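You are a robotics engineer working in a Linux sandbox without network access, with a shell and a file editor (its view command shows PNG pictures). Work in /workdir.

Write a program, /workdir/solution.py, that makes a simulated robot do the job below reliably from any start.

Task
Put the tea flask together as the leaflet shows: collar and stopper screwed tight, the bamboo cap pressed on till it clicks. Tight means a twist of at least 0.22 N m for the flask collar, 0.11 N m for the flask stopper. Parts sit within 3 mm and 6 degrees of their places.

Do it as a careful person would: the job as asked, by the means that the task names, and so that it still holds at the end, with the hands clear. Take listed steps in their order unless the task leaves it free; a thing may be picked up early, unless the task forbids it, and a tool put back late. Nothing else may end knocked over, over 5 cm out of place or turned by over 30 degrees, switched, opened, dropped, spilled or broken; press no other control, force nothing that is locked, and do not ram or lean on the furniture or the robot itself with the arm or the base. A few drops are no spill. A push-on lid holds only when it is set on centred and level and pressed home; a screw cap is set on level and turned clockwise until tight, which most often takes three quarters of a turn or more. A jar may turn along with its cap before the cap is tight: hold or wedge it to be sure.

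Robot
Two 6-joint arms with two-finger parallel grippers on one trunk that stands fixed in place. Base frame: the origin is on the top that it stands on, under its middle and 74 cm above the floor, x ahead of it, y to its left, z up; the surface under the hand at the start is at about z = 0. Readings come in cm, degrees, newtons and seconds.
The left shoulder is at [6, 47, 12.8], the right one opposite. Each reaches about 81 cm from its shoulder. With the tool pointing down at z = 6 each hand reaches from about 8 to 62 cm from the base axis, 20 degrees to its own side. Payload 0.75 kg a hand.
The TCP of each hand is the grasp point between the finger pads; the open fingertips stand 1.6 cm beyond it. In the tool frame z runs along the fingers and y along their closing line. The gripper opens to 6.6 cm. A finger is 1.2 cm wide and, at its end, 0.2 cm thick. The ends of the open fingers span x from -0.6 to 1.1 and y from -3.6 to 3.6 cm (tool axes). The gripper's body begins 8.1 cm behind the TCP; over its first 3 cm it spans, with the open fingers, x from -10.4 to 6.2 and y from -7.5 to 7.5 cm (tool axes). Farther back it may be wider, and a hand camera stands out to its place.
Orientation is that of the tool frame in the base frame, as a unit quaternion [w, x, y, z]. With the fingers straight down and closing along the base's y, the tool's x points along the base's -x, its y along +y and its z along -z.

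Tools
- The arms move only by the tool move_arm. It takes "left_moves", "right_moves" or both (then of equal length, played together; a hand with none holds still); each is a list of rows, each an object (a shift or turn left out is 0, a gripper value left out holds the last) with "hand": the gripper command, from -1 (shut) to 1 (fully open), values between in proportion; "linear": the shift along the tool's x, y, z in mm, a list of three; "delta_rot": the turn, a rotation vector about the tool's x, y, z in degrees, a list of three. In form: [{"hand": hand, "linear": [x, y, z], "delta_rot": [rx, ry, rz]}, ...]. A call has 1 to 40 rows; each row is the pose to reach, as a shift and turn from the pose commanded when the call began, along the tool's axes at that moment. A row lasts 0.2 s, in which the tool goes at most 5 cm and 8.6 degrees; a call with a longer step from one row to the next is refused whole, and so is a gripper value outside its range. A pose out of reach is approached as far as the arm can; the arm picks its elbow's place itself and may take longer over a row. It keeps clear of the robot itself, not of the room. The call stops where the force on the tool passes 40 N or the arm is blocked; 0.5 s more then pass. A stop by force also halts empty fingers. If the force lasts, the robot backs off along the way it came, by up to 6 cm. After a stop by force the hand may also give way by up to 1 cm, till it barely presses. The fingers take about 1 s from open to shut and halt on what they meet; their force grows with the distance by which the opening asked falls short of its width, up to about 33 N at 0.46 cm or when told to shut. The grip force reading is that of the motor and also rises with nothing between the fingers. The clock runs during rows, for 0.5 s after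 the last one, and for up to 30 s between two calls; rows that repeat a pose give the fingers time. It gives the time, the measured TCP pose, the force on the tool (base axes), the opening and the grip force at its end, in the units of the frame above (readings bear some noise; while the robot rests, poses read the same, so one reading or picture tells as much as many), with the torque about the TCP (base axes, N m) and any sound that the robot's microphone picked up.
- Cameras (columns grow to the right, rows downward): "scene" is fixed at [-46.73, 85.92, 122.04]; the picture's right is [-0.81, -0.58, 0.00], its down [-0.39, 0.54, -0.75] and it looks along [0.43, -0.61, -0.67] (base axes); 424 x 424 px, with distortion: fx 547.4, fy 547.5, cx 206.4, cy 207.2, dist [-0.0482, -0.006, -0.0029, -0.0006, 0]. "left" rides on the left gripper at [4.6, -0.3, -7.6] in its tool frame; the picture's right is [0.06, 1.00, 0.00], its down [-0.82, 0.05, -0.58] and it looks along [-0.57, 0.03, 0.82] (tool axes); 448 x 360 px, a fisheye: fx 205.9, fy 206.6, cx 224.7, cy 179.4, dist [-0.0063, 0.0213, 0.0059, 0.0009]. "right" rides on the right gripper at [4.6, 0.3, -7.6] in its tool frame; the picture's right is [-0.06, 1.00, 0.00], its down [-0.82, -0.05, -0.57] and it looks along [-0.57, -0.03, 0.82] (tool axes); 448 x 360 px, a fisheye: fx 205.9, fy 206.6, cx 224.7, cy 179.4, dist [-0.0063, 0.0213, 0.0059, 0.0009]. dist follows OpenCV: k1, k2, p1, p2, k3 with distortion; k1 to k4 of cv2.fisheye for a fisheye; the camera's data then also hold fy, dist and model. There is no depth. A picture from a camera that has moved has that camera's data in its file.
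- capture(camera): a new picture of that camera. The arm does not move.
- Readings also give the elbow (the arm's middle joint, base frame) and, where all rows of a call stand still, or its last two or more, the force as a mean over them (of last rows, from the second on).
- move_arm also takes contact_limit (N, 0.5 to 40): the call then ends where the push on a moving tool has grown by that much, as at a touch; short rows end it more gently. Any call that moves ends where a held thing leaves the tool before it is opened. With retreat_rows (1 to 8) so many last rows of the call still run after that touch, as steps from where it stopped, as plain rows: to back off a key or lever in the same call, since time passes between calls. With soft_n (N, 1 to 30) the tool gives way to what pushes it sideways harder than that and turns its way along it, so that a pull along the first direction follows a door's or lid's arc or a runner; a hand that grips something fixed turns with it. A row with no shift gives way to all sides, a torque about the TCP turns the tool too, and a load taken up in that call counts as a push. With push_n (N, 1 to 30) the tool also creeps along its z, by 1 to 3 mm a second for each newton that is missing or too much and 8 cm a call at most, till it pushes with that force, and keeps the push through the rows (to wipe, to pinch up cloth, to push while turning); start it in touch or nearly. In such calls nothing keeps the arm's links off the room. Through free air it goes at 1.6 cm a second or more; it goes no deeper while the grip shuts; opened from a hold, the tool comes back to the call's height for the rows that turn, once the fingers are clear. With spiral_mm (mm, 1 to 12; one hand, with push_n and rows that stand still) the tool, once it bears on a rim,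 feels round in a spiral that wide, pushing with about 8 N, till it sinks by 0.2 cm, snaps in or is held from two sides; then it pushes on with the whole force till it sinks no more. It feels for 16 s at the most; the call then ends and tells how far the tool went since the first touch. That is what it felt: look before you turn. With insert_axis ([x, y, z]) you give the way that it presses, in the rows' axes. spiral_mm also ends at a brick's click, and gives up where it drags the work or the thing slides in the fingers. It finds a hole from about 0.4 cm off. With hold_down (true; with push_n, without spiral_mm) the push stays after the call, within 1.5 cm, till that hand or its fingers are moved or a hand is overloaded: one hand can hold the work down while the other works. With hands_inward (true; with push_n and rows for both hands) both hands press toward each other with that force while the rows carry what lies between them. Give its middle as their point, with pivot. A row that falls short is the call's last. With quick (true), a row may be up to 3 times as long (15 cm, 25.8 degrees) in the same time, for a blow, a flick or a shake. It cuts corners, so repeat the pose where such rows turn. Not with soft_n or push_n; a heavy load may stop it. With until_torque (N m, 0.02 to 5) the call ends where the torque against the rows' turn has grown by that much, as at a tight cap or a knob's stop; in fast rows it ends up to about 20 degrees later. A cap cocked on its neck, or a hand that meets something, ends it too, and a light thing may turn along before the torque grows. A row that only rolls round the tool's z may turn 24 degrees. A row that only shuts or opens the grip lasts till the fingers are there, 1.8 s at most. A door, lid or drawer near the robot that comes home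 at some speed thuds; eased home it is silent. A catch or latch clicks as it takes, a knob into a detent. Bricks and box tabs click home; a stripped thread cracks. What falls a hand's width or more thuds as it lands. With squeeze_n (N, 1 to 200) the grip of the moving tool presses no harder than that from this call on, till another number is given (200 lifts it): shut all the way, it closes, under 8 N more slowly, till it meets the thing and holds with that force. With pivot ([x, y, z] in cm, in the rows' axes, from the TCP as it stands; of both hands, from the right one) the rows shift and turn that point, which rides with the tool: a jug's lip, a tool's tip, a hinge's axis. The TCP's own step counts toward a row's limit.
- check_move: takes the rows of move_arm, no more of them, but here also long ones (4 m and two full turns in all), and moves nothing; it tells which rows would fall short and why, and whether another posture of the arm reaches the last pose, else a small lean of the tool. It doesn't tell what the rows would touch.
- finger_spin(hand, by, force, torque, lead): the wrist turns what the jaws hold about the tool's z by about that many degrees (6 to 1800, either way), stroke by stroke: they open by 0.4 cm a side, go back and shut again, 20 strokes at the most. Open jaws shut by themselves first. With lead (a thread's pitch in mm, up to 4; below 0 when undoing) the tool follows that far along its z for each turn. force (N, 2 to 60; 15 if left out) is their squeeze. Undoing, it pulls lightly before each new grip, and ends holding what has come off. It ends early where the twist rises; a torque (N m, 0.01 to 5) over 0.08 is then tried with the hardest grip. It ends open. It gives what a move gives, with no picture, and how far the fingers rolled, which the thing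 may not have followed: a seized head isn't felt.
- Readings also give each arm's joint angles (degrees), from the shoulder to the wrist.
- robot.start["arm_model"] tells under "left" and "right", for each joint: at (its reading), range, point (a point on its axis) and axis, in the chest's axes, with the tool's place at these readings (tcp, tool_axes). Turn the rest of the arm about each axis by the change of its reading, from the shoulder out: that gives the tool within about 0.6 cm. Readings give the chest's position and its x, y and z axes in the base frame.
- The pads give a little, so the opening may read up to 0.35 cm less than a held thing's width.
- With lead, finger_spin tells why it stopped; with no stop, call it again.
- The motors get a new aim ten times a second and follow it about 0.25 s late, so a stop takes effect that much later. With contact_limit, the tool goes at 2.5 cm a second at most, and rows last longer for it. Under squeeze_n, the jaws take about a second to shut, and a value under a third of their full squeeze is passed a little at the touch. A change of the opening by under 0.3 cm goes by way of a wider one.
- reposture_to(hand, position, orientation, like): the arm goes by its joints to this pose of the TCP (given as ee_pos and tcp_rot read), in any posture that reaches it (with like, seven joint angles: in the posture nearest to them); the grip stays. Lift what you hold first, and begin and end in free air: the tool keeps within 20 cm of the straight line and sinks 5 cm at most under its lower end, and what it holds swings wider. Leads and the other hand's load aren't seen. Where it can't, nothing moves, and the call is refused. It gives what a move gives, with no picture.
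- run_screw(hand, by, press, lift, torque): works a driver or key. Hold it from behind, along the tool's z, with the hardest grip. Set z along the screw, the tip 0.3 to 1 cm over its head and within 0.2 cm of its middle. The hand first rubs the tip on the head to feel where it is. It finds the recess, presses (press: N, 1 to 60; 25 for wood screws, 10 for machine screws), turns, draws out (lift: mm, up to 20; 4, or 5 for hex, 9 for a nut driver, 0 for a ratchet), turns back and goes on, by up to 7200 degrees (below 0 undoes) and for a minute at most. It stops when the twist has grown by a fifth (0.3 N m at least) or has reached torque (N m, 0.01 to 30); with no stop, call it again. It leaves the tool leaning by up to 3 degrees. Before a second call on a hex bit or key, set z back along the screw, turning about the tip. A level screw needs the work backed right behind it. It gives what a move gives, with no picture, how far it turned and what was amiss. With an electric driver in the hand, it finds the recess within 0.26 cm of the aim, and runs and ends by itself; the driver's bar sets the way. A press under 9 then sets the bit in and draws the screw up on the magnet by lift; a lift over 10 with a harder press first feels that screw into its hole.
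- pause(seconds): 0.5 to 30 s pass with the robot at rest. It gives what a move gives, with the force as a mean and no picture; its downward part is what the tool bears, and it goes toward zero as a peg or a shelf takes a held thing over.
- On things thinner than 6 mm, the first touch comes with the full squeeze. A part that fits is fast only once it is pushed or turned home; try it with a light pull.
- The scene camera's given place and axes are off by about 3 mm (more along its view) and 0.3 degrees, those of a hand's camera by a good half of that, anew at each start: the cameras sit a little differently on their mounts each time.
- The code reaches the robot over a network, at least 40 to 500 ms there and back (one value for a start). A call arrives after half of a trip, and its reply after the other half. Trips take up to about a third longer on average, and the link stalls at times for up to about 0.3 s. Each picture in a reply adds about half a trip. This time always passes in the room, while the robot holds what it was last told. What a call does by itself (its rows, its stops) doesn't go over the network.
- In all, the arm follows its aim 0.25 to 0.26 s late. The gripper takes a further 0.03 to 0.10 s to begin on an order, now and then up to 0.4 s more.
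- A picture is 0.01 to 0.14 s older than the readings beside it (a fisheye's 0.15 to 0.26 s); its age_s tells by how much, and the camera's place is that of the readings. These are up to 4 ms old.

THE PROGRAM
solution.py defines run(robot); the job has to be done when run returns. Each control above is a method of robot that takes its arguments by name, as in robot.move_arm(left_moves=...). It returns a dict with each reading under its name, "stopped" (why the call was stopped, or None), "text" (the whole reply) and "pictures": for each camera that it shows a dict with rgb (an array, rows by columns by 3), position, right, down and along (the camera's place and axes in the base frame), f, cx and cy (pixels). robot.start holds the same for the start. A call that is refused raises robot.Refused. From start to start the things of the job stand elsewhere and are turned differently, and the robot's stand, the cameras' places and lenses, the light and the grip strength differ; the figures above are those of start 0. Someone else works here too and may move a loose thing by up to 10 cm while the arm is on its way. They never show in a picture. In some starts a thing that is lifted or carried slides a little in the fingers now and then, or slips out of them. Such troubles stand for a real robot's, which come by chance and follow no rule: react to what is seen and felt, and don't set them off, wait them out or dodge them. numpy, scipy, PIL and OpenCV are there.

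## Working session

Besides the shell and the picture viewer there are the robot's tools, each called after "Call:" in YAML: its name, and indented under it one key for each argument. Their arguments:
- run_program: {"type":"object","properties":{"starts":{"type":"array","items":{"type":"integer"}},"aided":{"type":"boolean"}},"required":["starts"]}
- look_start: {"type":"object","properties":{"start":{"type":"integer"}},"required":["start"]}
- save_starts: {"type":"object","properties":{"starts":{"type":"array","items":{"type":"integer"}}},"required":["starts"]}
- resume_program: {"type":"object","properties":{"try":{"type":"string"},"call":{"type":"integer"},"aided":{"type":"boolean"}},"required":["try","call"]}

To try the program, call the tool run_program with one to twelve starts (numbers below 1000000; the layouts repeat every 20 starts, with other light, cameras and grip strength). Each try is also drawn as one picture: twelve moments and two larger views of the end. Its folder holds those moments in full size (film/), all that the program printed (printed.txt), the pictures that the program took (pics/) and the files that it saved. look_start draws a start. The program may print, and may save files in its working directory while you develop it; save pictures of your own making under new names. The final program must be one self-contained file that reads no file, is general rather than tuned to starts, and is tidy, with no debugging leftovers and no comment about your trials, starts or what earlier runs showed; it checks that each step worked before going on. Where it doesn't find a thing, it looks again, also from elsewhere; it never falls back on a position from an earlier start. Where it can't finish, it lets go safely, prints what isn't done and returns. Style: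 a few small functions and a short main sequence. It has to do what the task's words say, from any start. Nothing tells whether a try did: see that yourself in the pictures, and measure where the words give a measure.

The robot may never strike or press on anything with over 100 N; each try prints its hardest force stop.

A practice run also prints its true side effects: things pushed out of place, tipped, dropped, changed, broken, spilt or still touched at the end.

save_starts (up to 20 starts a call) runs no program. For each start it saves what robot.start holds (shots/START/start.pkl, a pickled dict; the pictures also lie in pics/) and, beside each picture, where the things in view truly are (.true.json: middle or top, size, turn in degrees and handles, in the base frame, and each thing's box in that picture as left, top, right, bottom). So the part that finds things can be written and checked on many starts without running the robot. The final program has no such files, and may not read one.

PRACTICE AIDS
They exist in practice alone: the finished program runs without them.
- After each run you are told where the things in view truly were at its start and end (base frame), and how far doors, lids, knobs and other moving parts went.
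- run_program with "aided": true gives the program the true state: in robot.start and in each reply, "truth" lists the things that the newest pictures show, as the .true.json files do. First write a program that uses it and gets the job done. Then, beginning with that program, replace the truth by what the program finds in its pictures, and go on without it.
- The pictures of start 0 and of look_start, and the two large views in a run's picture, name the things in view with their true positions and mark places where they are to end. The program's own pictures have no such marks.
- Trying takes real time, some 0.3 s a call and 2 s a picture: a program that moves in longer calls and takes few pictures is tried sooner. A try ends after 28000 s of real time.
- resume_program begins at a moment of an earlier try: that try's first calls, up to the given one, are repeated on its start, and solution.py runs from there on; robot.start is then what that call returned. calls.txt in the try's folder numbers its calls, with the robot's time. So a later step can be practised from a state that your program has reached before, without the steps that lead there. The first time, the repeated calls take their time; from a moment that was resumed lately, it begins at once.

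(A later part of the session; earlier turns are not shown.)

```bash
cd /workdir; cat src/e_room.py src/f_job.py dev/wrap.py
```

```text
# ---------------------------------------------------------------- free room

def hand_points():
    """Points on the open gripper and its wrist, in the tool frame."""
    fingers = [(x * (.7 + .15 * back), y * (3.6 + .45 * back), 1.6 - back)
               for back in range(0, 9, 2) for x in (-1, 1) for y in (-1, 1)]
    rail = [(x, y, z) for x in (-2.5, 2.5) for y in np.linspace(-7.5, 7.5, 7) for z in (-8.1, -11)]
    camera = [(6.2, y, z) for y in (-1.8, 1.8) for z in (-6.5, -9, -11)]
    bracket = [(x, y, z) for x in (-5, -7.7, -10.4) for y in (-2.3, 2.3) for z in (-9.4, -13.5)]
    wrist = [(x, y, z) for x in (-3.5, 3.5) for y in (-3, 3) for z in (-14, -18, -22)]
    return np.array(fingers + rail + camera + bracket + wrist)


class Room:
    """Distance to the things round the job. What never shows as table is an obstacle, higher the wider it is."""
    CORNER, HAND = np.array([-15., -60., 0.]), hand_points()

    def __init__(self, world, views):
        self.world = world
        cells = grid(np.arange(90.), np.arange(121.)) + self.CORNER[:2]
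        points = np.dstack([cells, 0 * cells[..., 0]])
        free = np.any([view.sample(view.like['table'], view.project(apply(inv(world.camera(view)), points))) > .5
                       for view in views], 0)
        for name in world.frames:
            free |= norm(cells - world.place(name), axis=2) < radius(name) + 2
        blocked = ndimage.binary_opening(~free, np.ones((2, 2)))
        tops = np.clip(4 * ndimage.distance_transform_edt(blocked), 7.5, 27) * blocked
        solid = np.arange(40) < tops[..., None]
        self.distance = ndimage.distance_transform_edt(~solid) - ndimage.distance_transform_edt(solid) - .5

    def clear(self, points, ignore):
        """Least distance of the points from the obstacles and from the parts that are not ignored."""
        least = ndimage.map_coordinates(self.distance, (points - self.CORNER).T, order=1, mode='nearest').min()
        for name in set(self.world.on('table')) - set(ignore):
            beside = norm(points[:, :2] - self.world.place(name), axis=1) - radius(name)
            least = min(least, np.maximum(beside, points[:, 2] - self.world.top(name)).min())
        return least

    def for_hand(self, tools, ignore, load=()):
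        points = np.vstack([self.HAND, *load])
        return self.clear(np.vstack([apply(tool, points) for tool in tools]), ignore)

    def grip_roll(self, side, place, z, ignore, liked=WORK_ROLL):
        """Clearance and roll of the best way to have the fingers down at this place."""
        options = [(min(self.for_hand([tool_pose(side, place, z, roll)], ignore), 2.5), roll)
                   for roll in range(-160, 161, 16)]
        return max(options, key=lambda option: option[0] - abs(option[1] - liked) / 1000)

    def hold_pose(self, side, place, ignore):
        """Clearance and pose of the best way to hold a flask at this place from the side."""
        options = []
        for roll in (0, 12, -12, 24, -24):
            tool = tool_pose(side, place, HOLD_Z, roll, 90)
            way = [tool @ pose((0, 0, -back)) for back in (0, 3, 6)]
            options.append((min(self.for_hand(way, ignore), 2) - abs(roll) / 100, tool))
        return max(options, key=lambda option: option[0])

    def for_work(self, place, todo):
        """Least clearance that these steps would have with the flask at this place."""
        margins = [norm(place - self.world.place(name)) - 7 for name in self.world.on('table') if name != 'flask']
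        for index, name in enumerate(todo):
            side, gone = self.world.nearer_arm(name), ['flask'] + todo[:index + 1]
            margins += [53.5 - stretch(side, place), stretch(side, place) - 22]
            if min(margins) > -1:
                margins.append(self.grip_roll(side, place, PARTS[name].home + PARTS[name].grip, gone)[0])
                if name in TWIST:
                    margins += [self.hold_pose(OTHER[side], place, gone)[0], stretch(OTHER[side], place) - 43,
                                60 - stretch(OTHER[side], place), norm(place) - 15]
        return min(margins)

    def station(self, todo):
        """Where the flask should stand for the next step and, if it can be had, for all the rest."""
        here, carrier = self.world.place('flask'), self.world.nearer_arm('flask')
        if self.for_work(here, todo[:1]) > .7 and (self.for_work(here, todo) > .7 or len(todo) < len(STEPS)):
            return here
        places = grid(np.arange(12, 36, 1.5), np.arange(-9, 9.1, 1.5)).reshape(-1, 2)
        places = places[stretch(carrier, places) < 54]
        for steps in (todo, todo[:1]):
            merit = [min(self.for_work(place, steps), 1.9) - norm(place - here) / 100 for place in places]
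            if max(merit) > .6:
                break
        best = places[np.argmax(merit)]
        return best if self.for_work(best, steps) > self.for_work(here, steps) + .3 else here

    def route(self, arm, place, roll):
        """The lowest clear way for a hand and its load to a place."""
        start, side = arm.tool, arm.side
        bottom = self.world.locate(arm.load)[:3, 3]
        angles = np.radians(np.arange(0, 360, 30))
        rim = apply(inv(start), bottom + radius(arm.load) * np.c_[np.cos(angles), np.sin(angles), 0 * angles])
        middle, across = (start[:2, 3] + place) / 2, np.cross([*(place - start[:2, 3]), 0], (0, 0, 1))[:2]
        for lift in (2, 5, 8, 11, 14, 17):
            z = start[2, 3] - bottom[2] + max(lift, bottom[2])
            for detour in (0, 5, -5, 10, -10):
                via = middle + detour * across / (norm(across) + 1e-6)
                ends = [raised(start, z - start[2, 3]), tool_pose(side, via, z, (roll_of(side, start) + roll) / 2),
                        tool_pose(side, place, z, roll)]
                ends = [within_reach(side, end, 58.5) for end in ends]
                way = line(side, *ends[:2], 1.5) + line(side, *ends[1:], 1.5)
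                if self.for_hand(way, (), [rim]) > min(1.5, self.for_hand(ends[::2], (), [rim]) - .1 if lift > 7 else 1.5):
                    return ends
        return [ends[0], ends[2]]


# ---------------------------------------------------------------- the job

class Job:
    def __init__(self, robot):
        self.arms = {side: Arm(robot, side) for side in SHOULDER}
        self.world, self.room = World(self.arms), None
        for arm in self.arms.values():
            arm.world = self.world

    def sight(self, view, name, centre, span):
        """Score and place of a standing thing in a picture; the flask also shows by what is on it."""
        camera = self.world.camera(view)
        shown = [name] + (self.world.on('flask') if name == 'flask' else [])
        return max((search(view, camera, part, centre, span, self.world.lift(part)) for part in shown),
                   key=lambda found: found[0])

    def take_in(self, view, wanted=None, span=1.5, moved=.7):
        """Updates the world from a picture and returns the standing things that were seen."""
        world, sightings = self.world, []
        for name in world.on('table'):
            score, place = self.sight(view, name, world.place(name), 12 if name == wanted else span)
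            if score > .55:
                if norm(place - world.place(name)) > moved:
                    world.stand(name, place)
                sightings.append((name, place))
        seen = [name for name, _ in sightings]
        world.refine(view, seen + world.on('flask') * ('flask' in seen) + world.on(view.side), sightings)
        return seen

    def survey(self):
        """Looks over the table from above with both hands, until every part has been seen twice."""
        views = []
        for arm in self.arms.values():
            arm.rise(TRAVEL_Z + 8)
        for stops in SURVEY:
            for side, arm in self.arms.items():
                for index, (x, y, roll) in enumerate(stops):
                    mirror = 1 if side == 'left' else -1
                    tool = tool_pose(side, (x, y * mirror), 31, roll * mirror)
                    arm.go(tool)
                    if stops is SURVEY[0] and not index:
                        arm.reposture(tool)
                    views.append(arm.view())
                self.park(arm)
            self.world.forget()
            for name in PARTS:
                found = [search(view, view.camera, name, np.array([24., 0.]), 42) for view in views]
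                self.world.stand(name, max(found, key=lambda match: match[0])[1])
            seen = sum((self.take_in(view, span=7, moved=8) for view in views), [])
            if min(seen.count(name) for name in PARTS) > 1:
                break
        self.room = Room(self.world, views)

    def park(self, arm):
        if arm.tool[2, 2] > -.7:
            return self.unhold(arm)
        arm.rise(TRAVEL_Z)
        arm.go(tool_pose(arm.side, SHOULDER[arm.side][:2] * (2.3, .6), 30, np.clip(roll_of(arm.side, arm.tool), -160, 160)))

    def lookout(self, arm, name, z, roll):
        """A pose near a thing from which the hand's camera sees it past the fingers."""
        over = tool_pose(arm.side, self.world.place(name), z, roll)
        return min((within_reach(arm.side, over @ pose((-4.5, y, 0)), 58.5) for y in (7, -7)),
                   key=lambda tool: norm(tool[:2, 3] - arm.tool[:2, 3]))

    def pick(self, arm, name):
        world, part = self.world, PARTS[name]
        grip, width = part.grip, part.width
        if name == 'flask' and 'collar' in world.on('flask'):
            grip = PARTS['collar'].home + PARTS['collar'].grip
        arm.rise(TRAVEL_Z)
        roll = self.room.grip_roll(arm.side, world.place(name), grip, [name])[1]
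        arm.go(within_reach(arm.side, tool_pose(arm.side, world.place(name), TRAVEL_Z + 1, roll) @ pose((-2, 0, 0)), 58.5))
        self.find(arm, name)
        roll = self.room.grip_roll(arm.side, world.place(name), grip, [name], roll)[1]
        for _ in range(4):
            place = world.place(name)
            arm.go(within_reach(arm.side, tool_pose(arm.side, place, max(arm.tool[2, 3], world.top(name) + 3), roll), 58.5))
            arm.settle(tool_pose(arm.side, place, world.top(name) + 2.5, roll), .1)
            self.find(arm, name)
            if norm(world.place(name) - place) > 1.5:
                raise Trouble(f'the {name} was moved')
            if norm(world.place(name) - arm.tool[:2, 3]) < .15:
                break
        if arm.lower(tool_pose(arm.side, world.place(name), grip, roll)) > .5:
            raise Trouble(f'the fingers were stopped short of the {name}')
        arm.grip(True)
        if abs(arm.width - width) > .7:
            raise Trouble(f'the grip on the {name} is {arm.width:.1f} cm wide')
        held = inv(arm.tool) @ world.locate(name)
        held[1, 3] = 0
        arm.load = name
        world.put(name, arm.side, held, (.15, .15, .15, 1, 1, 1e-3))

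    def find(self, arm, name):
        self.world.loosen(name, (.3, .3, 0, 0, 0, 0))
        if name not in self.take_in(arm.view(), name):
            raise Trouble(f'the {name} is not where it was')

    def carry(self, arm, place, roll):
        ends = self.room.route(arm, place, roll)
        arm.rise(ends[0][2, 3])
        arm.go(*(raised(end, .8) for end in ends[1:]))

    def goal_for(self, arm, place, z, roll):
        """The tool's pose that has its load upright at this place, its bottom at z."""
        held = inv(arm.tool) @ self.world.locate(arm.load)
        goal = tool_pose(arm.side, place, 0, roll)
        lean = np.cross((goal @ held)[:3, 2], (0, 0, 1))
        goal = pose(turn=np.degrees(lean) * (norm(lean) > .03)) @ goal
        return pose([*place, z] - (goal @ held)[:3, 3]) @ goal

    def move_flask(self, place):
        arm = self.arms[self.world.nearer_arm('flask')]
        self.pick(arm, 'flask')
        roll = self.room.grip_roll(arm.side, place, arm.tool[2, 3], (), roll_of(arm.side, arm.tool))[1]
        self.carry(arm, place, roll)
        arm.settle(self.goal_for(arm, place, 1.5, roll), .25)
        arm.lower(self.goal_for(arm, place, -2, roll), 5)
        self.world.stand('flask', self.world.place('flask'))
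        arm.grip(False)
        self.park(arm)

    def hold(self, arm):
        """Takes the flask from the side, by the glass above the sleeve."""
        tool = self.room.hold_pose(arm.side, self.world.place('flask'), ['flask'])[1]
        arm.reposture(raised(tool @ pose((0, 0, -16)), 13))
        arm.go(raised(tool @ pose((0, 0, -6)), 3))
        arm.settle(tool @ pose((0, 0, -5.5)), .15)
        for back in (2.5, 0):
            goal = tool @ pose((0, 0, -back))
            arm.go(goal, step=1)
            arm.learn(arm.miss(goal) * (1, 1, .5, 0, 0, 0))
        arm.go(tool)
        arm.grip(True)
        if abs(arm.width - 5) > .6:
            raise Trouble(f'the hold on the flask is {arm.width:.1f} cm wide')

    def unhold(self, arm):
        arm.grip(False)
        back = arm.tool @ pose((0, 0, -6))
        arm.go(raised(back, .5), raised(back @ pose((0, 0, -4)), 14), step=1.5)
        arm.reposture(tool_pose(arm.side, SHOULDER[arm.side][:2] * (2.8, .55), 27, 0))

    def set_on(self, arm, name):
        """Brings the held part over the flask and lowers it until it rests; returns the hand's roll."""
        world, part = self.world, PARTS[name]
        over = world.top('flask') + 1
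        roll = self.room.grip_roll(arm.side, world.place('flask'), part.home + part.grip, ['flask'])[1]
        lookout = self.lookout(arm, 'flask', over + part.grip + 1, roll)
        self.carry(arm, lookout[:2, 3], roll_of(arm.side, lookout))
        arm.go(raised(lookout, 1))
        world.loosen(name, (.2, .2, .4, 3, 3, 0))
        self.find(arm, 'flask')
        if name in TWIST:
            self.hold(self.arms[OTHER[arm.side]])
            self.find(arm, 'flask')
        for _ in range(3):
            arm.settle(self.goal_for(arm, world.place('flask'), over, roll))
            world.loosen(name, (.05, .05, .2, 1, 1, 0))
            world.refine(arm.view(), ['flask', name, *world.on('flask')])
            if norm(world.place(name) - world.place('flask')) < .12:
                break
        rest = part.home + REST[name]
        arm.lower(self.goal_for(arm, world.place('flask'), rest - 1.5 * (name in ('collar', 'stopper', 'cap')), roll))
        left = world.locate(name)[2, 3] - rest
        if left > .45:
            raise Trouble(f'the {name} is stuck {left:.1f} cm above its seat')
        world.put(name, 'flask', pose((0, 0, rest)), (.08, .08, .3, 1, 1, 1e-3))
        arm.grip(False)
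        return roll

    def screw(self, arm, name):
        """Turns the part clockwise, stroke by stroke, until the twist has grown enough."""
        part, turned = PARTS[name], 0
        while turned < 1800:
            z = part.home + max(REST[name] - .3 * turned / 360, 0) + part.grip
            arm.spin(roll_of(arm.side, arm.read) - WORK_ROLL)
            arm.settle(tool_pose(arm.side, self.world.place('flask'), z, WORK_ROLL), .12)
            arm.grip(True)
            arm.send([raised(arm.command, -.6)])
            twists = []
            while roll_of(arm.side, arm.read) > -WORK_ROLL + 10:
                step = 4 if twists and twists[-1] > .15 else 15
                arm.spin(step)
                turned += step
                twists.append(arm.twist)
                if min(twists[-2:]) > TWIST[name] and len(twists) > 1:
                    arm.spin(-2)
                    return arm.grip(False)
            arm.grip(False)
        raise Trouble(f'the {name} does not get tight')

    def press(self, arm, roll):
        """Presses on the middle of the cap with shut fingers until it clicks."""
        top = self.world.top('flask')
        arm.rise(top + 2.5)
        arm.grip(True)
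        arm.settle(tool_pose(arm.side, self.world.place('flask'), top + 2.3, roll), .12)
        arm.lower(tool_pose(arm.side, self.world.place('flask'), top - 1, roll))
        while 'snap' not in arm.heard and arm.push < 32 and arm.tool[2, 3] > top:
            arm.send([raised(arm.command, -.25)])
        arm.rise(top + 3)
        arm.grip(False)
        if 'snap' not in arm.heard:
            raise Trouble('the cap did not click')

    def check(self, arm, name, roll):
        arm.rise(self.world.top('flask') + 2.5)
        arm.go(self.lookout(arm, 'flask', max(self.world.top('flask') + 4, 17), roll))
        self.world.put(name, 'flask', pose((0, 0, PARTS[name].home)), (.1, .1, .4, 1.5, 1.5, 1e-3))
        self.find(arm, 'flask')

    def mount(self, name):
        world = self.world
        station = self.room.station(STEPS[STEPS.index(name):])
        if norm(station - world.place('flask')) > .1:
            self.move_flask(station)
        arm = self.arms[world.nearer_arm(name)]
        self.pick(arm, name)
        roll = self.set_on(arm, name)
        if name in TWIST:
            self.screw(arm, name)
            arm.rise(world.top('flask') + 2.5)
            self.unhold(self.arms[OTHER[arm.side]])
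        if name == 'cap':
            self.press(arm, roll)
        self.check(arm, name, roll)
        self.park(arm)


def run(robot):
    job = Job(robot)
    job.survey()
    for name in STEPS:
        job.mount(name)

# ======== dev wrapper ========
import pickle, time, traceback, sys
np.set_printoptions(precision=2,suppress=True,linewidth=200)
class Spy:
    def __init__(s,r):
        s.r=r; s.start=r.start; s.Refused=r.Refused; s.log=[dict(name='start',k={},r=r.start,state=r.start)]; s.T={}; s.state=r.start; s.tr(r.start); s.out=[]
    def tr(s,r):
        for t in r.get('truth') or []: s.T[t['name'].split()[-1]]=dict(t,n=len(s.log))
    def __getattr__(s,name):
        def f(**k):
            try: r=getattr(s.r,name)(**k)
            except s.Refused as e: s.log.append(dict(name=name,k=k,r={'refused':str(e)},state=s.state)); say('REFUSED',name,e); raise
            if 'left_ee_pos' in r: s.state=r
            s.log.append(dict(name=name,k=k,r=r,state=s.state)); s.tr(r)
            x={a:b for a,b in r.items() if (a in('stopped','heard') or 'reach' in a) and b}
            if x: say('!!',x)
            return r
        return f
SPY=None
def say(*a):
    t='%d %s'%(len(SPY.log)-1,' '.join(str(x) for x in a)); SPY.out.append(t)
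    if getattr(SPY,'echo',0): print(t)
def tap(cls,name,after):
    f=getattr(cls,name)
    def g(s,*a,**k):
        n=len(SPY.log)
        try: r=f(s,*a,**k)
        except Trouble as e:
            if not getattr(e,'told',0): e.told=1; say('TROUBLE in',name,e)
            raise
        after(s,r,len(SPY.log)-n,*a); return r
    setattr(cls,name,g)
def errs(w,names):
    o=[]
    for n in names:
        T=w.locate(n); c=apply(T,np.array([0,0,{'flask':6,'sleeve':2.8,'basket':2.7,'collar':1.45,'stopper':1.2,'cap':1.7}[n]])); t=SPY.T.get(n)
        tilt=np.degrees(np.arccos(min(1,T[2,2])))
        if t and t['n']==len(SPY.log): o.append('%s%s'%(n[:3],(c-t['centre']).round(2))+('' if w.frames[n][0]=='table' else 't%.1f/%s z%.2f'%(tilt,t['tilt'],T[2,3])))
        elif not SPY.T and w.frames[n][0]!='table': o.append('%s t%.1f z%.2f'%(n[:3],tilt,T[2,3]))
        elif not SPY.T: o.append('%s%s'%(n[:3],T[:2,3].round(1)))
    return ' '.join(o)
tap(World,'refine',lambda s,r,n,v,names,*a:say('  see',v.side[0],list(r.values()),errs(s,list(r))))
tap(Arm,'settle',lambda s,r,n,g,*a:say('  settle',s.side[0],n,g[:3,3],'miss',s.miss(g),'lag',s.lag[:3]))
tap(Arm,'lower',lambda s,r,n,g,*a:say('  lower',s.side[0],n,g[:3,3],'miss',s.miss(g)[:3],'F',SPY.state[s.side+'_force']))
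tap(Arm,'grip',lambda s,r,n,g:g and say('  grip',s.side[0],s.width,s.tool[:3,3]))
tap(Arm,'spin',lambda s,r,n,a:0<a<30 and say('  spin',a,'roll %.0f lag %.1f M %.2f z %.2f Fz %.0f w %.2f'%(roll_of(s.side,s.read),turn_of(inv(s.read)@s.command)[2],s.twist,s.tool[2,3],SPY.state[s.side+'_force'][2],s.width)))
tap(Room,'station',lambda s,r,n,t:say('station',t[0],r,'%.1f'%s.for_work(r,t)))
tap(Room,'route',lambda s,r,n,*a:say('  route',[x[:3,3].round(1).tolist() for x in r]))
for nm in [k for k,v in vars(Job).items() if callable(v) and k in('survey','pick','move_flask','hold','set_on','screw','press','check','mount','recover','relocate','right')]:
    tap(Job,nm,lambda s,r,n,*a,nm=nm:say(nm.upper(),[x for x in a if isinstance(x,str)],n,'calls t=%.0f'%SPY.state['time_s']))
real_run=run
def run(robot):
    global SPY
    SPY=Spy(robot); SPY.echo=getattr(robot,'__dict__',{}).get('echo',0); t=time.time()
    try: real_run(SPY)
    except Exception: say(traceback.format_exc()[-900:]); print(SPY.out[-1][-500:])
    finally:
        if not SPY.echo:
            pickle.dump(SPY.log,open('log.pkl','wb')); open('trace.txt','w').write('\n'.join(SPY.out)+'\n')
            print('\n'.join(x[:110] for x in SPY.out if 'TROUBLE' in x or 'REFUSED' in x)[-600:],'real %.0f'%(time.time()-t))
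```

```bash
cd /workdir; grep -v "spin 15" runs/015_start1/trace.txt | cut -c1-170 | head -230; cat dev/rp.py dev/lay.py; ls runs
```

```text
16   see l [144, 76, 96, 64, 63, 66] fla[-0.48  0.61  0.  ] sle[-0.31  0.5  -0.  ] bas[-0.62  0.19  0.  ] col[ 0.16  0.69 -0.05] sto[-0.31  0.67 -0.  ] cap[0.04 0.33 0.  
16   see l [144, 75, 96, 58] fla[-0.48  0.43  0.  ] sle[-0.25  0.29 -0.01] bas[-0.67 -0.03  0.  ] col[ 0.25  0.54 -0.05]
16   see l [56, 74, 81, 62, 65] fla[-0.33  0.32  0.  ] sle[-0.24  0.25 -0.01] bas[-0.36  0.01  0.01] col[-0.03  0.36 -0.05] cap[-0.12  0.2   0.  ]
16   see r [127, 75, 96, 54] fla[ 0.3   0.38 -0.01] sle[ 0.28  0.38 -0.02] bas[0.41 0.27 0.01] sto[0.29 0.4  0.01]
16   see r [142, 77, 49, 65] fla[ 0.05  0.24 -0.01] sle[ 0.06  0.22 -0.02] sto[0.06 0.27 0.01] cap[0.08 0.25 0.  ]
16   see r [144, 43, 96, 65] fla[ 0.04  0.23 -0.01] sle[ 0.04  0.2  -0.03] bas[0.1  0.14 0.02] cap[0.07 0.23 0.  ]
16 SURVEY [] 16 calls t=26
16 station sleeve [19.5  3. ] 1.3
18   see r [138, 96, 56] fla[-0.03  0.1  -0.  ] bas[0.03 0.03 0.02] sto[-0.02  0.13  0.01]
22   settle r 3 [ 19.27 -14.    14.42] miss [-0.02 -0.09 -0.21 -0.25 -0.11  0.03] lag [0.1  0.12 0.48]
23   see r [143, 34, 84, 58] fla[-0.03  0.11 -0.  ] sle[-0.02  0.08 -0.03] bas[0.03 0.04 0.02] sto[-0.01  0.14  0.01]
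30   lower r 7 [ 19.27 -13.99  10.  ] miss [-0.04  0.04  0.04] F [0.1, 0.0, 4.7]
31   grip r 5.14 [ 19.31 -14.05   9.86]
31 PICK ['flask'] 15 calls t=56
31   route [[19.3, -14.0, 14.9], [14.4, -5.5, 14.9], [19.5, 3.0, 14.9]]
34   settle r 1 [19.53  3.05 11.36] miss [ 0.06 -0.04  0.18 -0.32  0.2  -0.01] lag [0.1  0.12 0.48]
38   lower r 4 [19.53  3.05  7.86] miss [-0.06 -0.1  -1.91] F [0.5, 4.2, 17.2]
41 MOVE_FLASK [] 25 calls t=74
43   see r [127, 37, 55, 64] fla[0.02 0.07 0.  ] sle[-0.08 -0.2  -0.03] sto[-0.02  0.06  0.01] cap[-0.01  0.03 -0.  ]
47   settle r 3 [24.02 -4.3   7.96] miss [ 0.04 -0.01  0.13  0.25  0.05  0.16] lag [0.13 0.09 0.34]
48   see r [72] sle[ 0.01  0.04 -0.03]
50   settle r 1 [24.11 -4.06  7.96] miss [-0.05  0.01 -0.12 -0.05  0.02  0.18] lag [0.13 0.09 0.34]
51   see r [33, 77] fla[0.01 0.07 0.  ] sle[-0.01  0.03 -0.03]
57   lower r 6 [24.09 -4.07  4.8 ] miss [0.03 0.09 0.03] F [-1.0, -1.3, 5.2]
58   grip r 5.77 [24.04 -4.14  4.67]
58 PICK ['sleeve'] 17 calls t=99
58   route [[24.0, -4.1, 12.7], [25.2, -9.1, 12.7], [22.7, -4.6, 12.7]]
62   see r [140, 52] fla[-0.06  0.04  0.  ] sle[0.02 0.03 0.07]t2.1/2 z14.07
67   settle r 5 [19.59  3.06 17.53] miss [-0.04 -0.03 -0.12 -0.1   0.01  0.31] lag [ 0.03 -0.18  2.05]
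68   see r [81, 52] fla[-0.04  0.02  0.  ] sle[ 0.05 -0.01  0.01]t1.0/0 z13.02
81   lower r 13 [19.61  3.02  5.92] miss [-0.03 -0.03 -0.04] F [0.8, 0.1, 3.0]
82 SET_ON ['sleeve'] 24 calls t=136
85   see r [96, 60, 75] fla[ 0.03 -0.04  0.01] sto[-0.03  0.03  0.  ] sle[ 0.05 -0.11 -0.18]t1.6/0 z0.82
85 CHECK ['sleeve'] 3 calls t=140
87 MOUNT ['sleeve'] 71 calls t=145
87 station basket [19.73  3.06] 1.6
89   see r [96, 65] bas[ 0.07 -0.03  0.02] sto[-0.    0.03  0.  ]
95   settle r 5 [ 31.77 -27.63   7.68] miss [-0.04 -0.06 -0.11 -0.06 -0.08  0.3 ] lag [0.18 0.15 0.15]
96   see r [93] bas[ 0.03 -0.08  0.02]
101   lower r 5 [ 31.73 -27.68   5.2 ] miss [ 0.01  0.01 -0.  ] F [0.1, 1.3, 4.2]
102   grip r 4.0 [ 31.76 -27.76   5.14]
102 PICK ['basket'] 15 calls t=168
102   route [[31.8, -27.8, 13.1], [27.3, -16.2, 13.1], [22.8, -4.7, 13.1]]
106   see r [95, 73, 47] fla[ 0.05 -0.04  0.01] sle[ 0.07 -0.11 -0.2 ]t1.9/0 z0.81 bas[ 0.09 -0.01  0.19]t1.1/1 z14.39
109   settle r 3 [19.69  2.99 17.88] miss [-0.05 -0.05  0.08  0.19 -0.19  0.04] lag [ 0.03 -0.09  1.97]
110   see r [41, 46, 54] fla[ 0.04 -0.05  0.01] bas[0.17 0.01 0.26]t0.3/0 z12.86 sle[ 0.03 -0.11 -0.27]t2.1/0 z0.73
112   settle r 2 [19.64  2.94 17.84] miss [-0.05  0.   -0.13 -0.08  0.17  0.12] lag [ 0.08 -0.2   2.05]
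113   see r [49, 47, 53] fla[ 0.05 -0.06  0.01] bas[0.14 0.03 0.25]t0.9/0 z13.05 sle[ 0.02 -0.1  -0.3 ]t2.0/0 z0.71
117   settle r 4 [19.62  2.9  17.8 ] miss [-0.07  0.03  0.02  0.09 -0.02  0.27] lag [ 0.09 -0.03  1.82]
118   see r [50, 46, 52] fla[ 0.06 -0.06  0.01] bas[ 0.22 -0.    0.23]t1.1/0 z12.93 sle[ 0.01 -0.1  -0.31]t1.9/0 z0.69
125   lower r 7 [19.61  2.87 13.87] miss [0.04 0.01 0.05] F [4.8, 16.8, 2.9]
126 SET_ON ['basket'] 24 calls t=207
129   see r [57, 96] sle[-0.04 -0.08 -0.32]t1.8/0 z0.68 bas[-0.   -0.1   0.05]t0.4/0 z6.85
129 CHECK ['basket'] 3 calls t=210
131 MOUNT ['basket'] 44 calls t=214
131 station collar [19.7   3.06] 1.6
133   see l [53, 66] col[ 0.11 -0.09 -0.04] cap[ 0.08 -0.05 -0.  ]
139   settle l 5 [13.21 16.81  5.4 ] miss [ 0.06  0.1  -0.07 -0.14 -0.17  0.13] lag [-0.08  0.01 -0.02]
140   see l [61] col[ 0.11 -0.26 -0.05]
142   settle l 1 [13.21 16.64  5.4 ] miss [-0.03 -0.    0.06  0.12 -0.1   0.06] lag [-0.08  0.01 -0.02]
143   see l [61] col[ 0.12 -0.27 -0.05]
145   settle l 1 [13.22 16.63  5.4 ] miss [ 0.02 -0.06  0.06  0.15 -0.09  0.07] lag [-0.08  0.01 -0.02]
146   see l [62] col[ 0.12 -0.26 -0.05]
148   settle l 1 [13.22 16.64  5.4 ] miss [-0.09 -0.01  0.09  0.22 -0.17  0.08] lag [-0.08  0.01 -0.02]
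149   see l [60] col[ 0.12 -0.27 -0.05]
154   lower l 5 [13.22 16.63  2.3 ] miss [ 0.04  0.02 -0.08] F [-0.2, -2.0, 4.7]
155   grip l 5.29 [13.19 16.58  2.33]
155 PICK ['collar'] 24 calls t=254
155   route [[13.2, 16.6, 10.3], [13.1, 12.2, 10.3], [13.0, 7.9, 10.3]]
159   see l [61, 96, 40] sle[ 0.   -0.15 -0.29]t1.8/0 z0.71 bas[ 0.02 -0.15  0.13]t0.7/0 z6.93 col[ 0.03 -0.12 -0.08]t2.8/2 z13.27
163   settle r 2 [20.56 -2.46  8.8 ] miss [ 0.08  0.08  0.01  0.21 -0.31  0.18] lag [0.25 0.18 0.59]
167   grip r 4.83 [19.7   3.03  8.75]
167 HOLD [] 8 calls t=277
168   see l [51, 96, 40] sle[-0.05 -0.13 -0.28]t1.7/0 z0.72 bas[ 0.06 -0.14  0.12]t0.6/0 z6.92 col[ 0.03 -0.15 -0.02]t2.2/2 z13.73
173   settle l 5 [19.94  3.11 15.31] miss [ 0.02  0.08 -0.04 -0.01 -0.02 -0.08] lag [-0.13 -0.13  0.25]
174   see l [40, 49] col[-0.04 -0.22 -0.05]t1.6/0 z13.00 sle[-0.06 -0.12 -0.28]t1.5/0 z0.72
177   settle l 3 [19.94  3.1  15.32] miss [-0.06  0.04 -0.02 -0.01 -0.13  0.07] lag [-0.05 -0.07  0.59]
178   see l [40, 48] col[-0.03 -0.2  -0.04]t2.2/0 z12.91 sle[-0.07 -0.11 -0.27]t1.4/0 z0.73
183   settle l 5 [19.92  3.2  15.33] miss [-0.05 -0.08 -0.02  0.09 -0.08  0.12] lag [-0.17 -0.07  0.94]
184   see l [42, 49] col[-0.12 -0.2  -0.07]t0.2/2 z12.98 sle[-0.06 -0.12 -0.27]t1.3/0 z0.73
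188   lower l 4 [19.95  3.17 12.23] miss [ 0.11  0.1  -1.53] F [0.2, -2.9, 9.5]
189 SET_ON ['collar'] 34 calls t=315
192   settle l 2 [19.78  3.02 13.7 ] miss [-0.08 -0.    0.02 -0.14 -0.22  0.15] lag [-0.08 -0.12  0.28]
193   grip l 5.28 [19.85  3.01 13.65]
218   settle l 1 [19.78  3.02 13.44] miss [ 0.03 -0.04  0.25 -0.8  -0.36  0.14] lag [-0.08 -0.12  0.28]
219   grip l 5.29 [19.81  3.06 13.1 ]
246   settle l 3 [19.78  3.02 13.18] miss [-0.03 -0.02 -0.09 -0.3  -0.06 -0.11] lag [-0.01 -0.07  1.28]
247   grip l 5.3 [19.82  3.02 13.16]
256   spin 4 roll 55 lag 5.7 M 0.84 z 13.09 Fz 4 w 5.30
258 SCREW ['collar'] 69 calls t=392
264   see l [53, 56] sle[ 0.03 -0.24 -0.28]t1.3/0 z0.73 col[-0.01 -0.2   0.08]t0.1/0 z10.83
264 CHECK ['collar'] 2 calls t=406
266 MOUNT ['collar'] 135 calls t=410
266 station stopper [19.77  2.89] 1.7
268   see r [61] sto[ 0.08 -0.05  0.  ]
272   settle r 3 [15.58 -6.05  4.75] miss [ 0.03 -0.08  0.03  0.25  0.02  0.09] lag [0.1  0.19 0.16]
273   see r [56] sto[ 0.02 -0.09  0.  ]
276   lower r 3 [15.52 -6.09  3.  ] miss [ 0.01 -0.01  0.01] F [-0.3, 2.1, 4.1]
277   grip r 3.23 [15.48 -6.08  2.96]
277 PICK ['stopper'] 11 calls t=430
277   route [[15.5, -6.1, 11.0], [19.2, -5.5, 11.0], [22.9, -4.8, 11.0]]
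281   see r [53, 62, 27] sle[ 0.16 -0.11 -0.28]t1.3/0 z0.72 col[ 0.1  -0.06  0.01]t0.2/0 z10.76 sto[ 0.09 -0.17 -0.07]t2.2/2 z15.03
286   settle l 3 [18.24  8.26  8.8 ] miss [-0.07  0.09 -0.25  0.41 -0.05  0.03] lag [ 0.03 -0.26  0.5 ]
290   grip l 5.08 [19.98  2.97  8.59]
290 HOLD [] 9 calls t=453
291   see r [47, 54, 27] sle[ 0.17 -0.06 -0.29]t1.3/0 z0.71 col[ 0.1  -0.11  0.02]t0.2/0 z10.77 sto[ 0.06 -0.12 -0.03]t1.7/1 z15.57
294   settle r 3 [20.05  3.07 17.81] miss [-0.    0.01  0.02  0.05 -0.26 -0.06] lag [ 0.11 -0.15  1.99]
295   see r [24, 42, 32] sto[-0.06 -0.1  -0.18]t0.2/0 z14.62 sle[ 0.1  -0.05 -0.28]t1.2/0 z0.72 col[ 0.12 -0.    0.01]t0.4/0 z10.76
301   lower r 6 [20.13  3.1  14.75] miss [ 0.04  0.1  -1.4 ] F [2.4, 7.1, 16.2]
302 SET_ON ['stopper'] 25 calls t=470
303   spin 1.462235740701317 roll 160 lag 0.3 M 0.05 z 15.86 Fz 2 w 6.60
306   settle r 3 [20.04  3.07 16.1 ] miss [ 0.06 -0.07 -0.06 -0.08  0.03  0.09] lag [0.11 0.09 0.7 ]
307   grip r 3.24 [20.08  3.14 15.95]
332   settle r 1 [20.04  3.07 15.84] miss [-0.   -0.03  0.3   0.23 -0.07  0.22] lag [0.11 0.09 0.7 ]
333   grip r 3.18 [20.06  3.06 15.52]
350   spin 4 roll -65 lag 2.8 M 0.42 z 15.33 Fz 12 w 3.18
351   spin 4 roll -68 lag 4.3 M 0.58 z 15.34 Fz 0 w 3.18
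353 SCREW ['stopper'] 51 calls t=525
359   see r [53, 44, 43] sle[ 0.15  0.01 -0.28]t1.2/0 z0.72 col[ 0.06 -0.04  0.01]t0.5/0 z10.76 sto[ 0.21 -0.12  0.21]t0.8/0 z12.91
359 CHECK ['stopper'] 2 calls t=541
361 MOUNT ['stopper'] 95 calls t=546
361 station cap [20.19  3.03] 2.5
363   see l [48] cap[ 0.12 -0.17 -0.  ]
367   settle l 3 [33.42 12.83  5.79] miss [-0.08  0.03  0.03 -0.23 -0.11  0.02] lag [ 0.02 -0.18  0.21]
368   see l [66] cap[ 0.09 -0.17 -0.01]
370   settle l 1 [33.39 12.83  5.79] miss [-0.08  0.03  0.   -0.25  0.04 -0.01] lag [ 0.02 -0.18  0.21]
371   see l [66] cap[ 0.09 -0.16 -0.01]
373   settle l 1 [33.39 12.84  5.79] miss [-0.   -0.06  0.05 -0.17 -0.07 -0.01] lag [ 0.02 -0.18  0.21]
374   see l [65] cap[ 0.12 -0.19 -0.01]
379   settle l 4 [33.42 12.81  5.79] miss [ 0.04 -0.05  0.07 -0.   -0.05 -0.  ] lag [-0.07 -0.06  0.12]
380   see l [65] cap[ 0.11 -0.19 -0.01]
386   lower l 6 [33.41 12.81  2.5 ] miss [-0.05  0.09  0.01] F [0.6, -1.0, 4.3]
387   grip l 5.38 [33.42 12.75  2.43]
387 PICK ['cap'] 26 calls t=585
387   route [[33.4, 12.8, 10.4], [30.4, 10.0, 10.4], [27.3, 7.3, 10.4]]
391   see l [53, 46, 41, 38] sle[ 0.09 -0.01 -0.28]t1.2/0 z0.72 col[ 0.   -0.07  0.07]t0.7/0 z10.82 sto[ 0.18 -0.16  0.33]t0.4/0 z13.03 cap[ 0.07 -0.04  0.02]t2.4/2 z16.2
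396   settle l 5 [20.27  3.17 18.38] miss [-0.03  0.12  0.26 -0.1  -0.04  0.09] lag [-0.05  0.16  1.54]
397   see l [39, 47, 26] cap[ 0.03  0.01 -0.01]t0.5/0 z15.69 sle[ 0.07  0.02 -0.28]t1.1/0 z0.72 col[-0.01 -0.04  0.08]t0.8/0 z10.83
404 !! {'heard': 'snap'}
404   lower l 7 [20.25  3.19 13.56] miss [ 0.11  0.09 -1.29] F [1.7, -10.2, 14.3]
405 SET_ON ['cap'] 18 calls t=614
407   grip l 0.0 [20.12  3.31 19.18]
409   settle l 2 [20.11  3.04 18.24] miss [ 0.07  0.04  0.03  0.01 -0.14 -0.07] lag [-0.08 -0.08  0.38]
411   lower l 2 [20.11  3.04 14.94] miss [ 0.04  0.14 -2.66] F [1.7, -7.9, 14.3]
413 PRESS [] 8 calls t=627
415   see l [52, 19, 64] sle[ 0.06  0.15 -0.28]t1.1/0 z0.72 col[-0.01  0.08  0.09]t0.9/0 z10.84 cap[ 0.05  0.05 -0.1 ]t0.3/0 z12.40
415 CHECK ['cap'] 2 calls t=629
417 MOUNT ['cap'] 56 calls t=632
"""replays a run with its own solution.py; collects the refines"""
import sys,pickle,copy,numpy as np,cv2
from cam import sheet
class Fake:
    class Refused(Exception): pass
    def __init__(s,L,echo=0): s.L=L; s.i=0; s.start=L[0]['r']; s.echo=1
    def __getattr__(s,name):
        def f(**k):
            s.i+=1
            if s.i>=len(s.L): raise KeyboardInterrupt
            e=s.L[s.i]; assert e['name']==name,(s.i,e['name'],name)
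            if 'refused' in e['r']: raise s.Refused(e['r']['refused'])
            return e['r']
        return f
def replay(d,upto=9999):
    import os,io,contextlib
    if os.path.exists(d+'/refines.pkl'): return pickle.load(open(d+'/refines.pkl','rb'))
    G={'__name__':'sol'}; exec(open(d+'/solution.py').read(),G); L=pickle.load(open(d+'/log.pkl','rb')); F=Fake(L); out=[]; f=G['World'].refine
    def g(w,view,names,*a,**k):
        o=dict(i=F.i,side=view.side,pic=view.lens,arms={n:(x.axes,x.read,x.width) for n,x in w.arms.items()},axes=view.axes,names=names,a=a,pre=copy.deepcopy((w.frames,w.state,w.cover)),truth={t['name'].split()[-1]:t for t in L[F.i]['r'].get('truth') or []})
        r=f(w,view,names,*a,**k); o['post']=copy.deepcopy((w.frames,w.state,w.cover)); out.append(o); return r
    G['World'].refine=g
    with contextlib.redirect_stdout(io.StringIO()):
        try: G['run'](F)
        except KeyboardInterrupt: pass
    pickle.dump(out,open(d+'/refines.pkl','wb')); return out
def load():
    G={'__name__':'sol'}; exec(open('/workdir/final.py').read(),G); return G
class A: pass
def restore(G,o,when='post'):
    arms={}
    for n,(ax,rd,w) in o['arms'].items(): a=arms[n]=A(); a.side=n; a.axes=ax; a.read=rd; a.width=w
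    W=G['World'](arms); W.frames,W.state,W.cover=copy.deepcopy(o[when]); v=G['View'](arms[o['side']],o['pic']); return W,v
def overlay(G,W,v,names,sc=4,half=(55,55),centre=None,gamma=.7):
    im=cv2.resize((255*(v.lens['rgb']/255.)**gamma).astype(np.uint8),None,fx=sc,fy=sc,interpolation=cv2.INTER_CUBIC); allp=[]
    for name,pts,px,nr,bl in W.edge_marks(v,names,.15):
        u=v.project(G['apply'](np.linalg.inv(W.camera(v))@W.locate(name),pts))
        if W.frames[name][0]!='table' or name=='flask' or len(names)==1: allp.append(u)
        for x in u: cv2.circle(im,tuple(((x+.5)*sc-.5).round().astype(int).tolist()),1,(255,0,255),-1)
        for x in px: cv2.circle(im,tuple(((x+.5)*sc-.5).round().astype(int).tolist()),1,(255,255,0),-1)
    p=np.vstack(allp); c=(p.min(0)+p.max(0))/2 if centre is None else np.array(centre); h=int(max(45,(p.max(0)-p.min(0)).max()/2+10))
    return cv2.resize(cv2.getRectSubPix(im,(2*h*sc,2*h*sc),tuple((c*sc).tolist())),(500,500),interpolation=cv2.INTER_AREA)
if __name__=='__main__':
    R=replay(sys.argv[1]); G=load(); want=[int(x) for x in sys.argv[2:]]; ims=[]
    for o in R:
        if o['i'] in want: W,v=restore(G,o); ims.append(overlay(G,W,v,o['names']))
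    sheet(ims,'/tmp/a.png',4,want)
from cam import *
FULL={'flask':'glass flask','sleeve':'grip sleeve','basket':'leaf basket','collar':'flask collar','stopper':'flask stopper','cap':'bamboo flask cap'}
SH=np.array([[6,47],[6,-47]])
for s in range(20):
    T=truth(s); out=[]
    for n,f in FULL.items():
        if f not in T: out.append(n+' ?'); continue
        c=np.array(T[f]['centre'][:2]); d=np.linalg.norm(SH-c,axis=1); out.append('%s(%4.1f,%5.1f)%s%2.0f'%(n[:2],*c,'LR'[d.argmin()],d.min()))
    l=T.get('tea flask leaflet'); print('%2d'%s,' '.join(out),l and (l['centre'][:2],l['yaw']))
002_start3
003_start3
004_start3
005_start3
006_start3
007_start3
008_start3
009_start3
010_start3
011_start3
012_start3
013_start0
013_start1
013_start10
013_start2
013_start4
013_start5
013_start6
013_start7
013_start8
013_start9
014_start1
015_start1
```

```bash
cd /workdir; cd dev; python lay.py; cat ../shots/0/pics/*scene.true.json | head -60; ls ../shots/0/pics ../runs/015_start1
```

```text
 0 fl(21.0,  9.6)L40 sl(17.0, -2.9)R45 ba(27.7, -7.0)R46 co(38.7,  8.4)L51 st(32.6,-18.0)R39 ca(14.5,-17.3)R31 ([48.2, -22.8], -94.0)
 1 fl(19.3,-14.1)R35 sl(24.1, -4.1)R47 ba(31.7,-27.6)R32 co(13.1, 16.9)L31 st(15.5, -6.0)R42 ca(33.3, 13.0)L44 None
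 2 fl(23.8,  8.4)L43 sl( 7.0, 15.4)L32 ba(35.6, -3.9)R52 co(40.0, 22.9)L42 st(23.1,-17.1)R34 ca(26.2, -4.1)R47 ([56.0, -6.2], -94.0)
 3 fl(28.4, -5.4)R47 sl(36.8, 26.7)L37 ba(29.2,-26.5)R31 co(20.6, 11.2)L39 st(38.0, -3.6)R54 ca(24.0, 20.7)L32 ([52.1, -6.8], -89.0)
 4 fl(16.7, 16.6)L32 sl(22.7,  6.8)L44 ba(31.6, -6.9)R48 co(41.5, 26.2)L41 st(31.6,  4.9)L49 ca(21.0, -8.9)R41 None
 5 fl(11.3,-10.9)R36 sl( 4.0, 13.5)L34 ba(16.6, 22.5)L27 co(22.1, 16.1)L35 st(31.4, 17.9)L39 ca(14.3,  9.8)L38 ([42.5, -3.1], -126.0)
 6 fl(22.8,-16.7)R35 sl(14.0, 15.1)L33 ba(19.3, -3.0)R46 co(31.6, 15.4)L41 st(34.3, -6.9)R49 ca(26.7,  5.6)L46 None
 7 fl(19.1,-29.6)R22 sl(23.3, 19.8)L32 ba(33.0,-18.4)R39 co(37.7, 26.2)L38 st(32.2, -8.9)R46 ca(30.6,  8.9)L45 None
 8 fl(22.1, -7.1)R43 sl(24.5, 24.6)L29 ba(25.5,  9.7)L42 co(39.0,  4.7)L54 st(27.6,-20.1)R34 ca(36.5, -8.1)R49 ([55.1, 10.5], -88.0)
 9 fl( 7.8,-14.6)R32 sl(20.5, -9.6)R40 ba(34.1, -6.6)R49 co(18.1, 12.4)L37 st(19.6,  1.5)L47 ca(32.8, 13.5)L43 ([56.8, 10.1], -84.0)
10 fl(29.3,  0.5)L52 sl(17.1,  8.2)L40 ba(20.3,-16.7)R34 co(16.3, -2.7)R45 st(38.3,-11.1)R48 ca(29.2,-14.4)R40 ([53.9, -5.9], -91.0)
11 fl(20.4, -4.3)R45 sl(23.9, 20.6)L32 ba(39.6,-17.7)R45 co(20.9,  9.9)L40 st(24.1,-16.7)R35 ca(30.2,  9.7)L44 None
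12 fl(30.8,-14.8)R41 sl(24.3,  4.0)L47 ba(35.4,-28.4)R35 co(30.2, 15.0)L40 st(38.8, -0.4)R57 ca(18.6, -8.5)R41 ([55.8, -7.5], -81.0)
13 fl(17.3, 15.8)L33 sl(18.9, -7.8)R41 ba(22.0,  1.9)L48 co(29.7,  2.5)L50 st(32.3,-17.4)R40 ca(28.1, 12.2)L41 ([51.8, -5.1], -89.0)
14 fl(17.0, -6.0)R42 sl(28.9,  7.4)L46 ba(35.6, -3.5)R53 co(24.7, 30.9)L25 st(30.6,-21.1)R36 ca(14.2,  7.4)L40 ([54.8, 1.5], -84.0)
15 fl(26.4,  2.1)L49 sl(15.2,-10.0)R38 ba(24.0, -8.9)R42 co(21.2, 31.6)L22 st(18.8, 14.0)L35 ca(13.8,  2.1)L46 ([51.1, 0.4], -87.0)
16 fl(35.7,  3.4)L53 sl(26.5,-11.9)R41 ba(36.9, -4.4)R53 co(17.0, 15.7)L33 st(14.5, -7.3)R41 ca(32.6,-24.9)R35 ([57.9, -8.0], -91.0)
17 fl(37.3,-12.5)R47 sl(23.0,  1.2)L49 ba(38.9,  0.4)L57 co(30.8, 16.0)L40 st(25.7,-13.2)R39 ca(20.2,-19.6)R31 ([57.1, 2.3], -91.0)
18 fl(30.6,-10.5)R44 sl(12.3, 16.8)L31 ba(23.6, 10.4)L41 co(21.0, -3.4)R46 st(16.2,-15.2)R33 ca(21.6, 29.5)L23 ([50.8, -4.8], -79.0)
19 fl(36.2, -0.5)R55 sl(34.4, 16.1)L42 ba(10.9, 11.5)L36 co(33.8, 27.2)L34 st(13.0,-21.1)R27 ca(25.5,-11.9)R40 ([54.7, -1.6], -87.0)
{"time_s": 0.0, "things": [{"name": "glass flask", "centre": [21.0, 9.6, 6.0], "size": [5.9, 5.9, 12.0], "yaw": 135.0, "tilt": 0, "foot_top_z": [0.0, 12.0], "box": [153, 255, 175, 297]}, {"name": "grip sleeve", "centre": [17.0, -2.9, 2.8], "size": [6.0, 6.0, 5.6], "yaw": 36.0, "tilt": 0, "foot_top_z": [0.0, 5.6], "box": [191, 249, 211, 276]}, {"name": "leaf basket", "centre": [27.7, -7.0, 2.7], "size": [4.5, 4.5, 5.4], "yaw": 118.0, "tilt": 0, "foot_top_z": [0.0, 5.4], "box": [173, 228, 189, 249]}, {"name": "flask collar", "centre": [38.7, 8.4, 1.5], "size": [5.5, 5.5, 2.9], "yaw": -30.0, "tilt": 0, "foot_top_z": [0.0, 2.9]}, {"name": "flask stopper", "centre": [32.6, -18.0, 1.2], "size": [3.4, 3.4, 2.4], "yaw": 54.0, "tilt": 0, "foot_top_z":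 [0.0, 2.4], "box": [184, 211, 195, 223]}, {"name": "bamboo flask cap", "centre": [14.5, -17.3, 1.7], "size": [5.5, 5.5, 3.4], "yaw": -179.0, "tilt": 0, "foot_top_z": [0.0, 3.4], "box": [227, 231, 244, 251]}, {"name": "tea flask leaflet", "centre": [48.2, -22.8, 13.3], "size": [42.0, 19.3, 26.5], "yaw": -94.0, "tilt": 0, "foot_top_z": [0.0, 26.5], "box": [95, 99, 222, 238]}, {"name": "dark wedge", "centre": [31.2, 26.0, 1.9], "size": [4.0, 1.6, 3.8], "yaw": -100.0, "tilt": 0, "foot_top_z": [0.0, 3.8], "box": [90, 299, 98, 316]}, {"name": "press block", "centre": [23.0, 32.0, 3.1], "size": [10.8, 5.3, 6.2], "yaw": -96.0, "tilt": 0, "foot_top_z": [0.0, 6.2], "box": [85, 314, 124, 353]}, {"name": "long mould wall", "centre": [40.0, 30.5, 3.6], "size": [13.0, 1.5, 7.2], "yaw": -93.0, "tilt": 0, "foot_top_z": [0.0, 7.2], "box": [40, 273, 84, 321]}, {"name": "short mould wall", "centre": [32.0, 35.0, 1.8], "size": [1.2, 6.3, 3.6], "yaw": -10.0, "tilt": 0, "foot_top_z": [0.0, 3.6], "box": [60, 315, 85, 338]}]}../runs/015_start1:
calls.txt
film
film.png
log.pkl
pics
printed.txt
refines.pkl
solution.py
trace.txt

../shots/0/pics:
000_left.json
000_left.png
000_left.true.json
000_right.json
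000_right.png
000_right.true.json
000_scene.json
000_scene.png
000_scene.true.json
```

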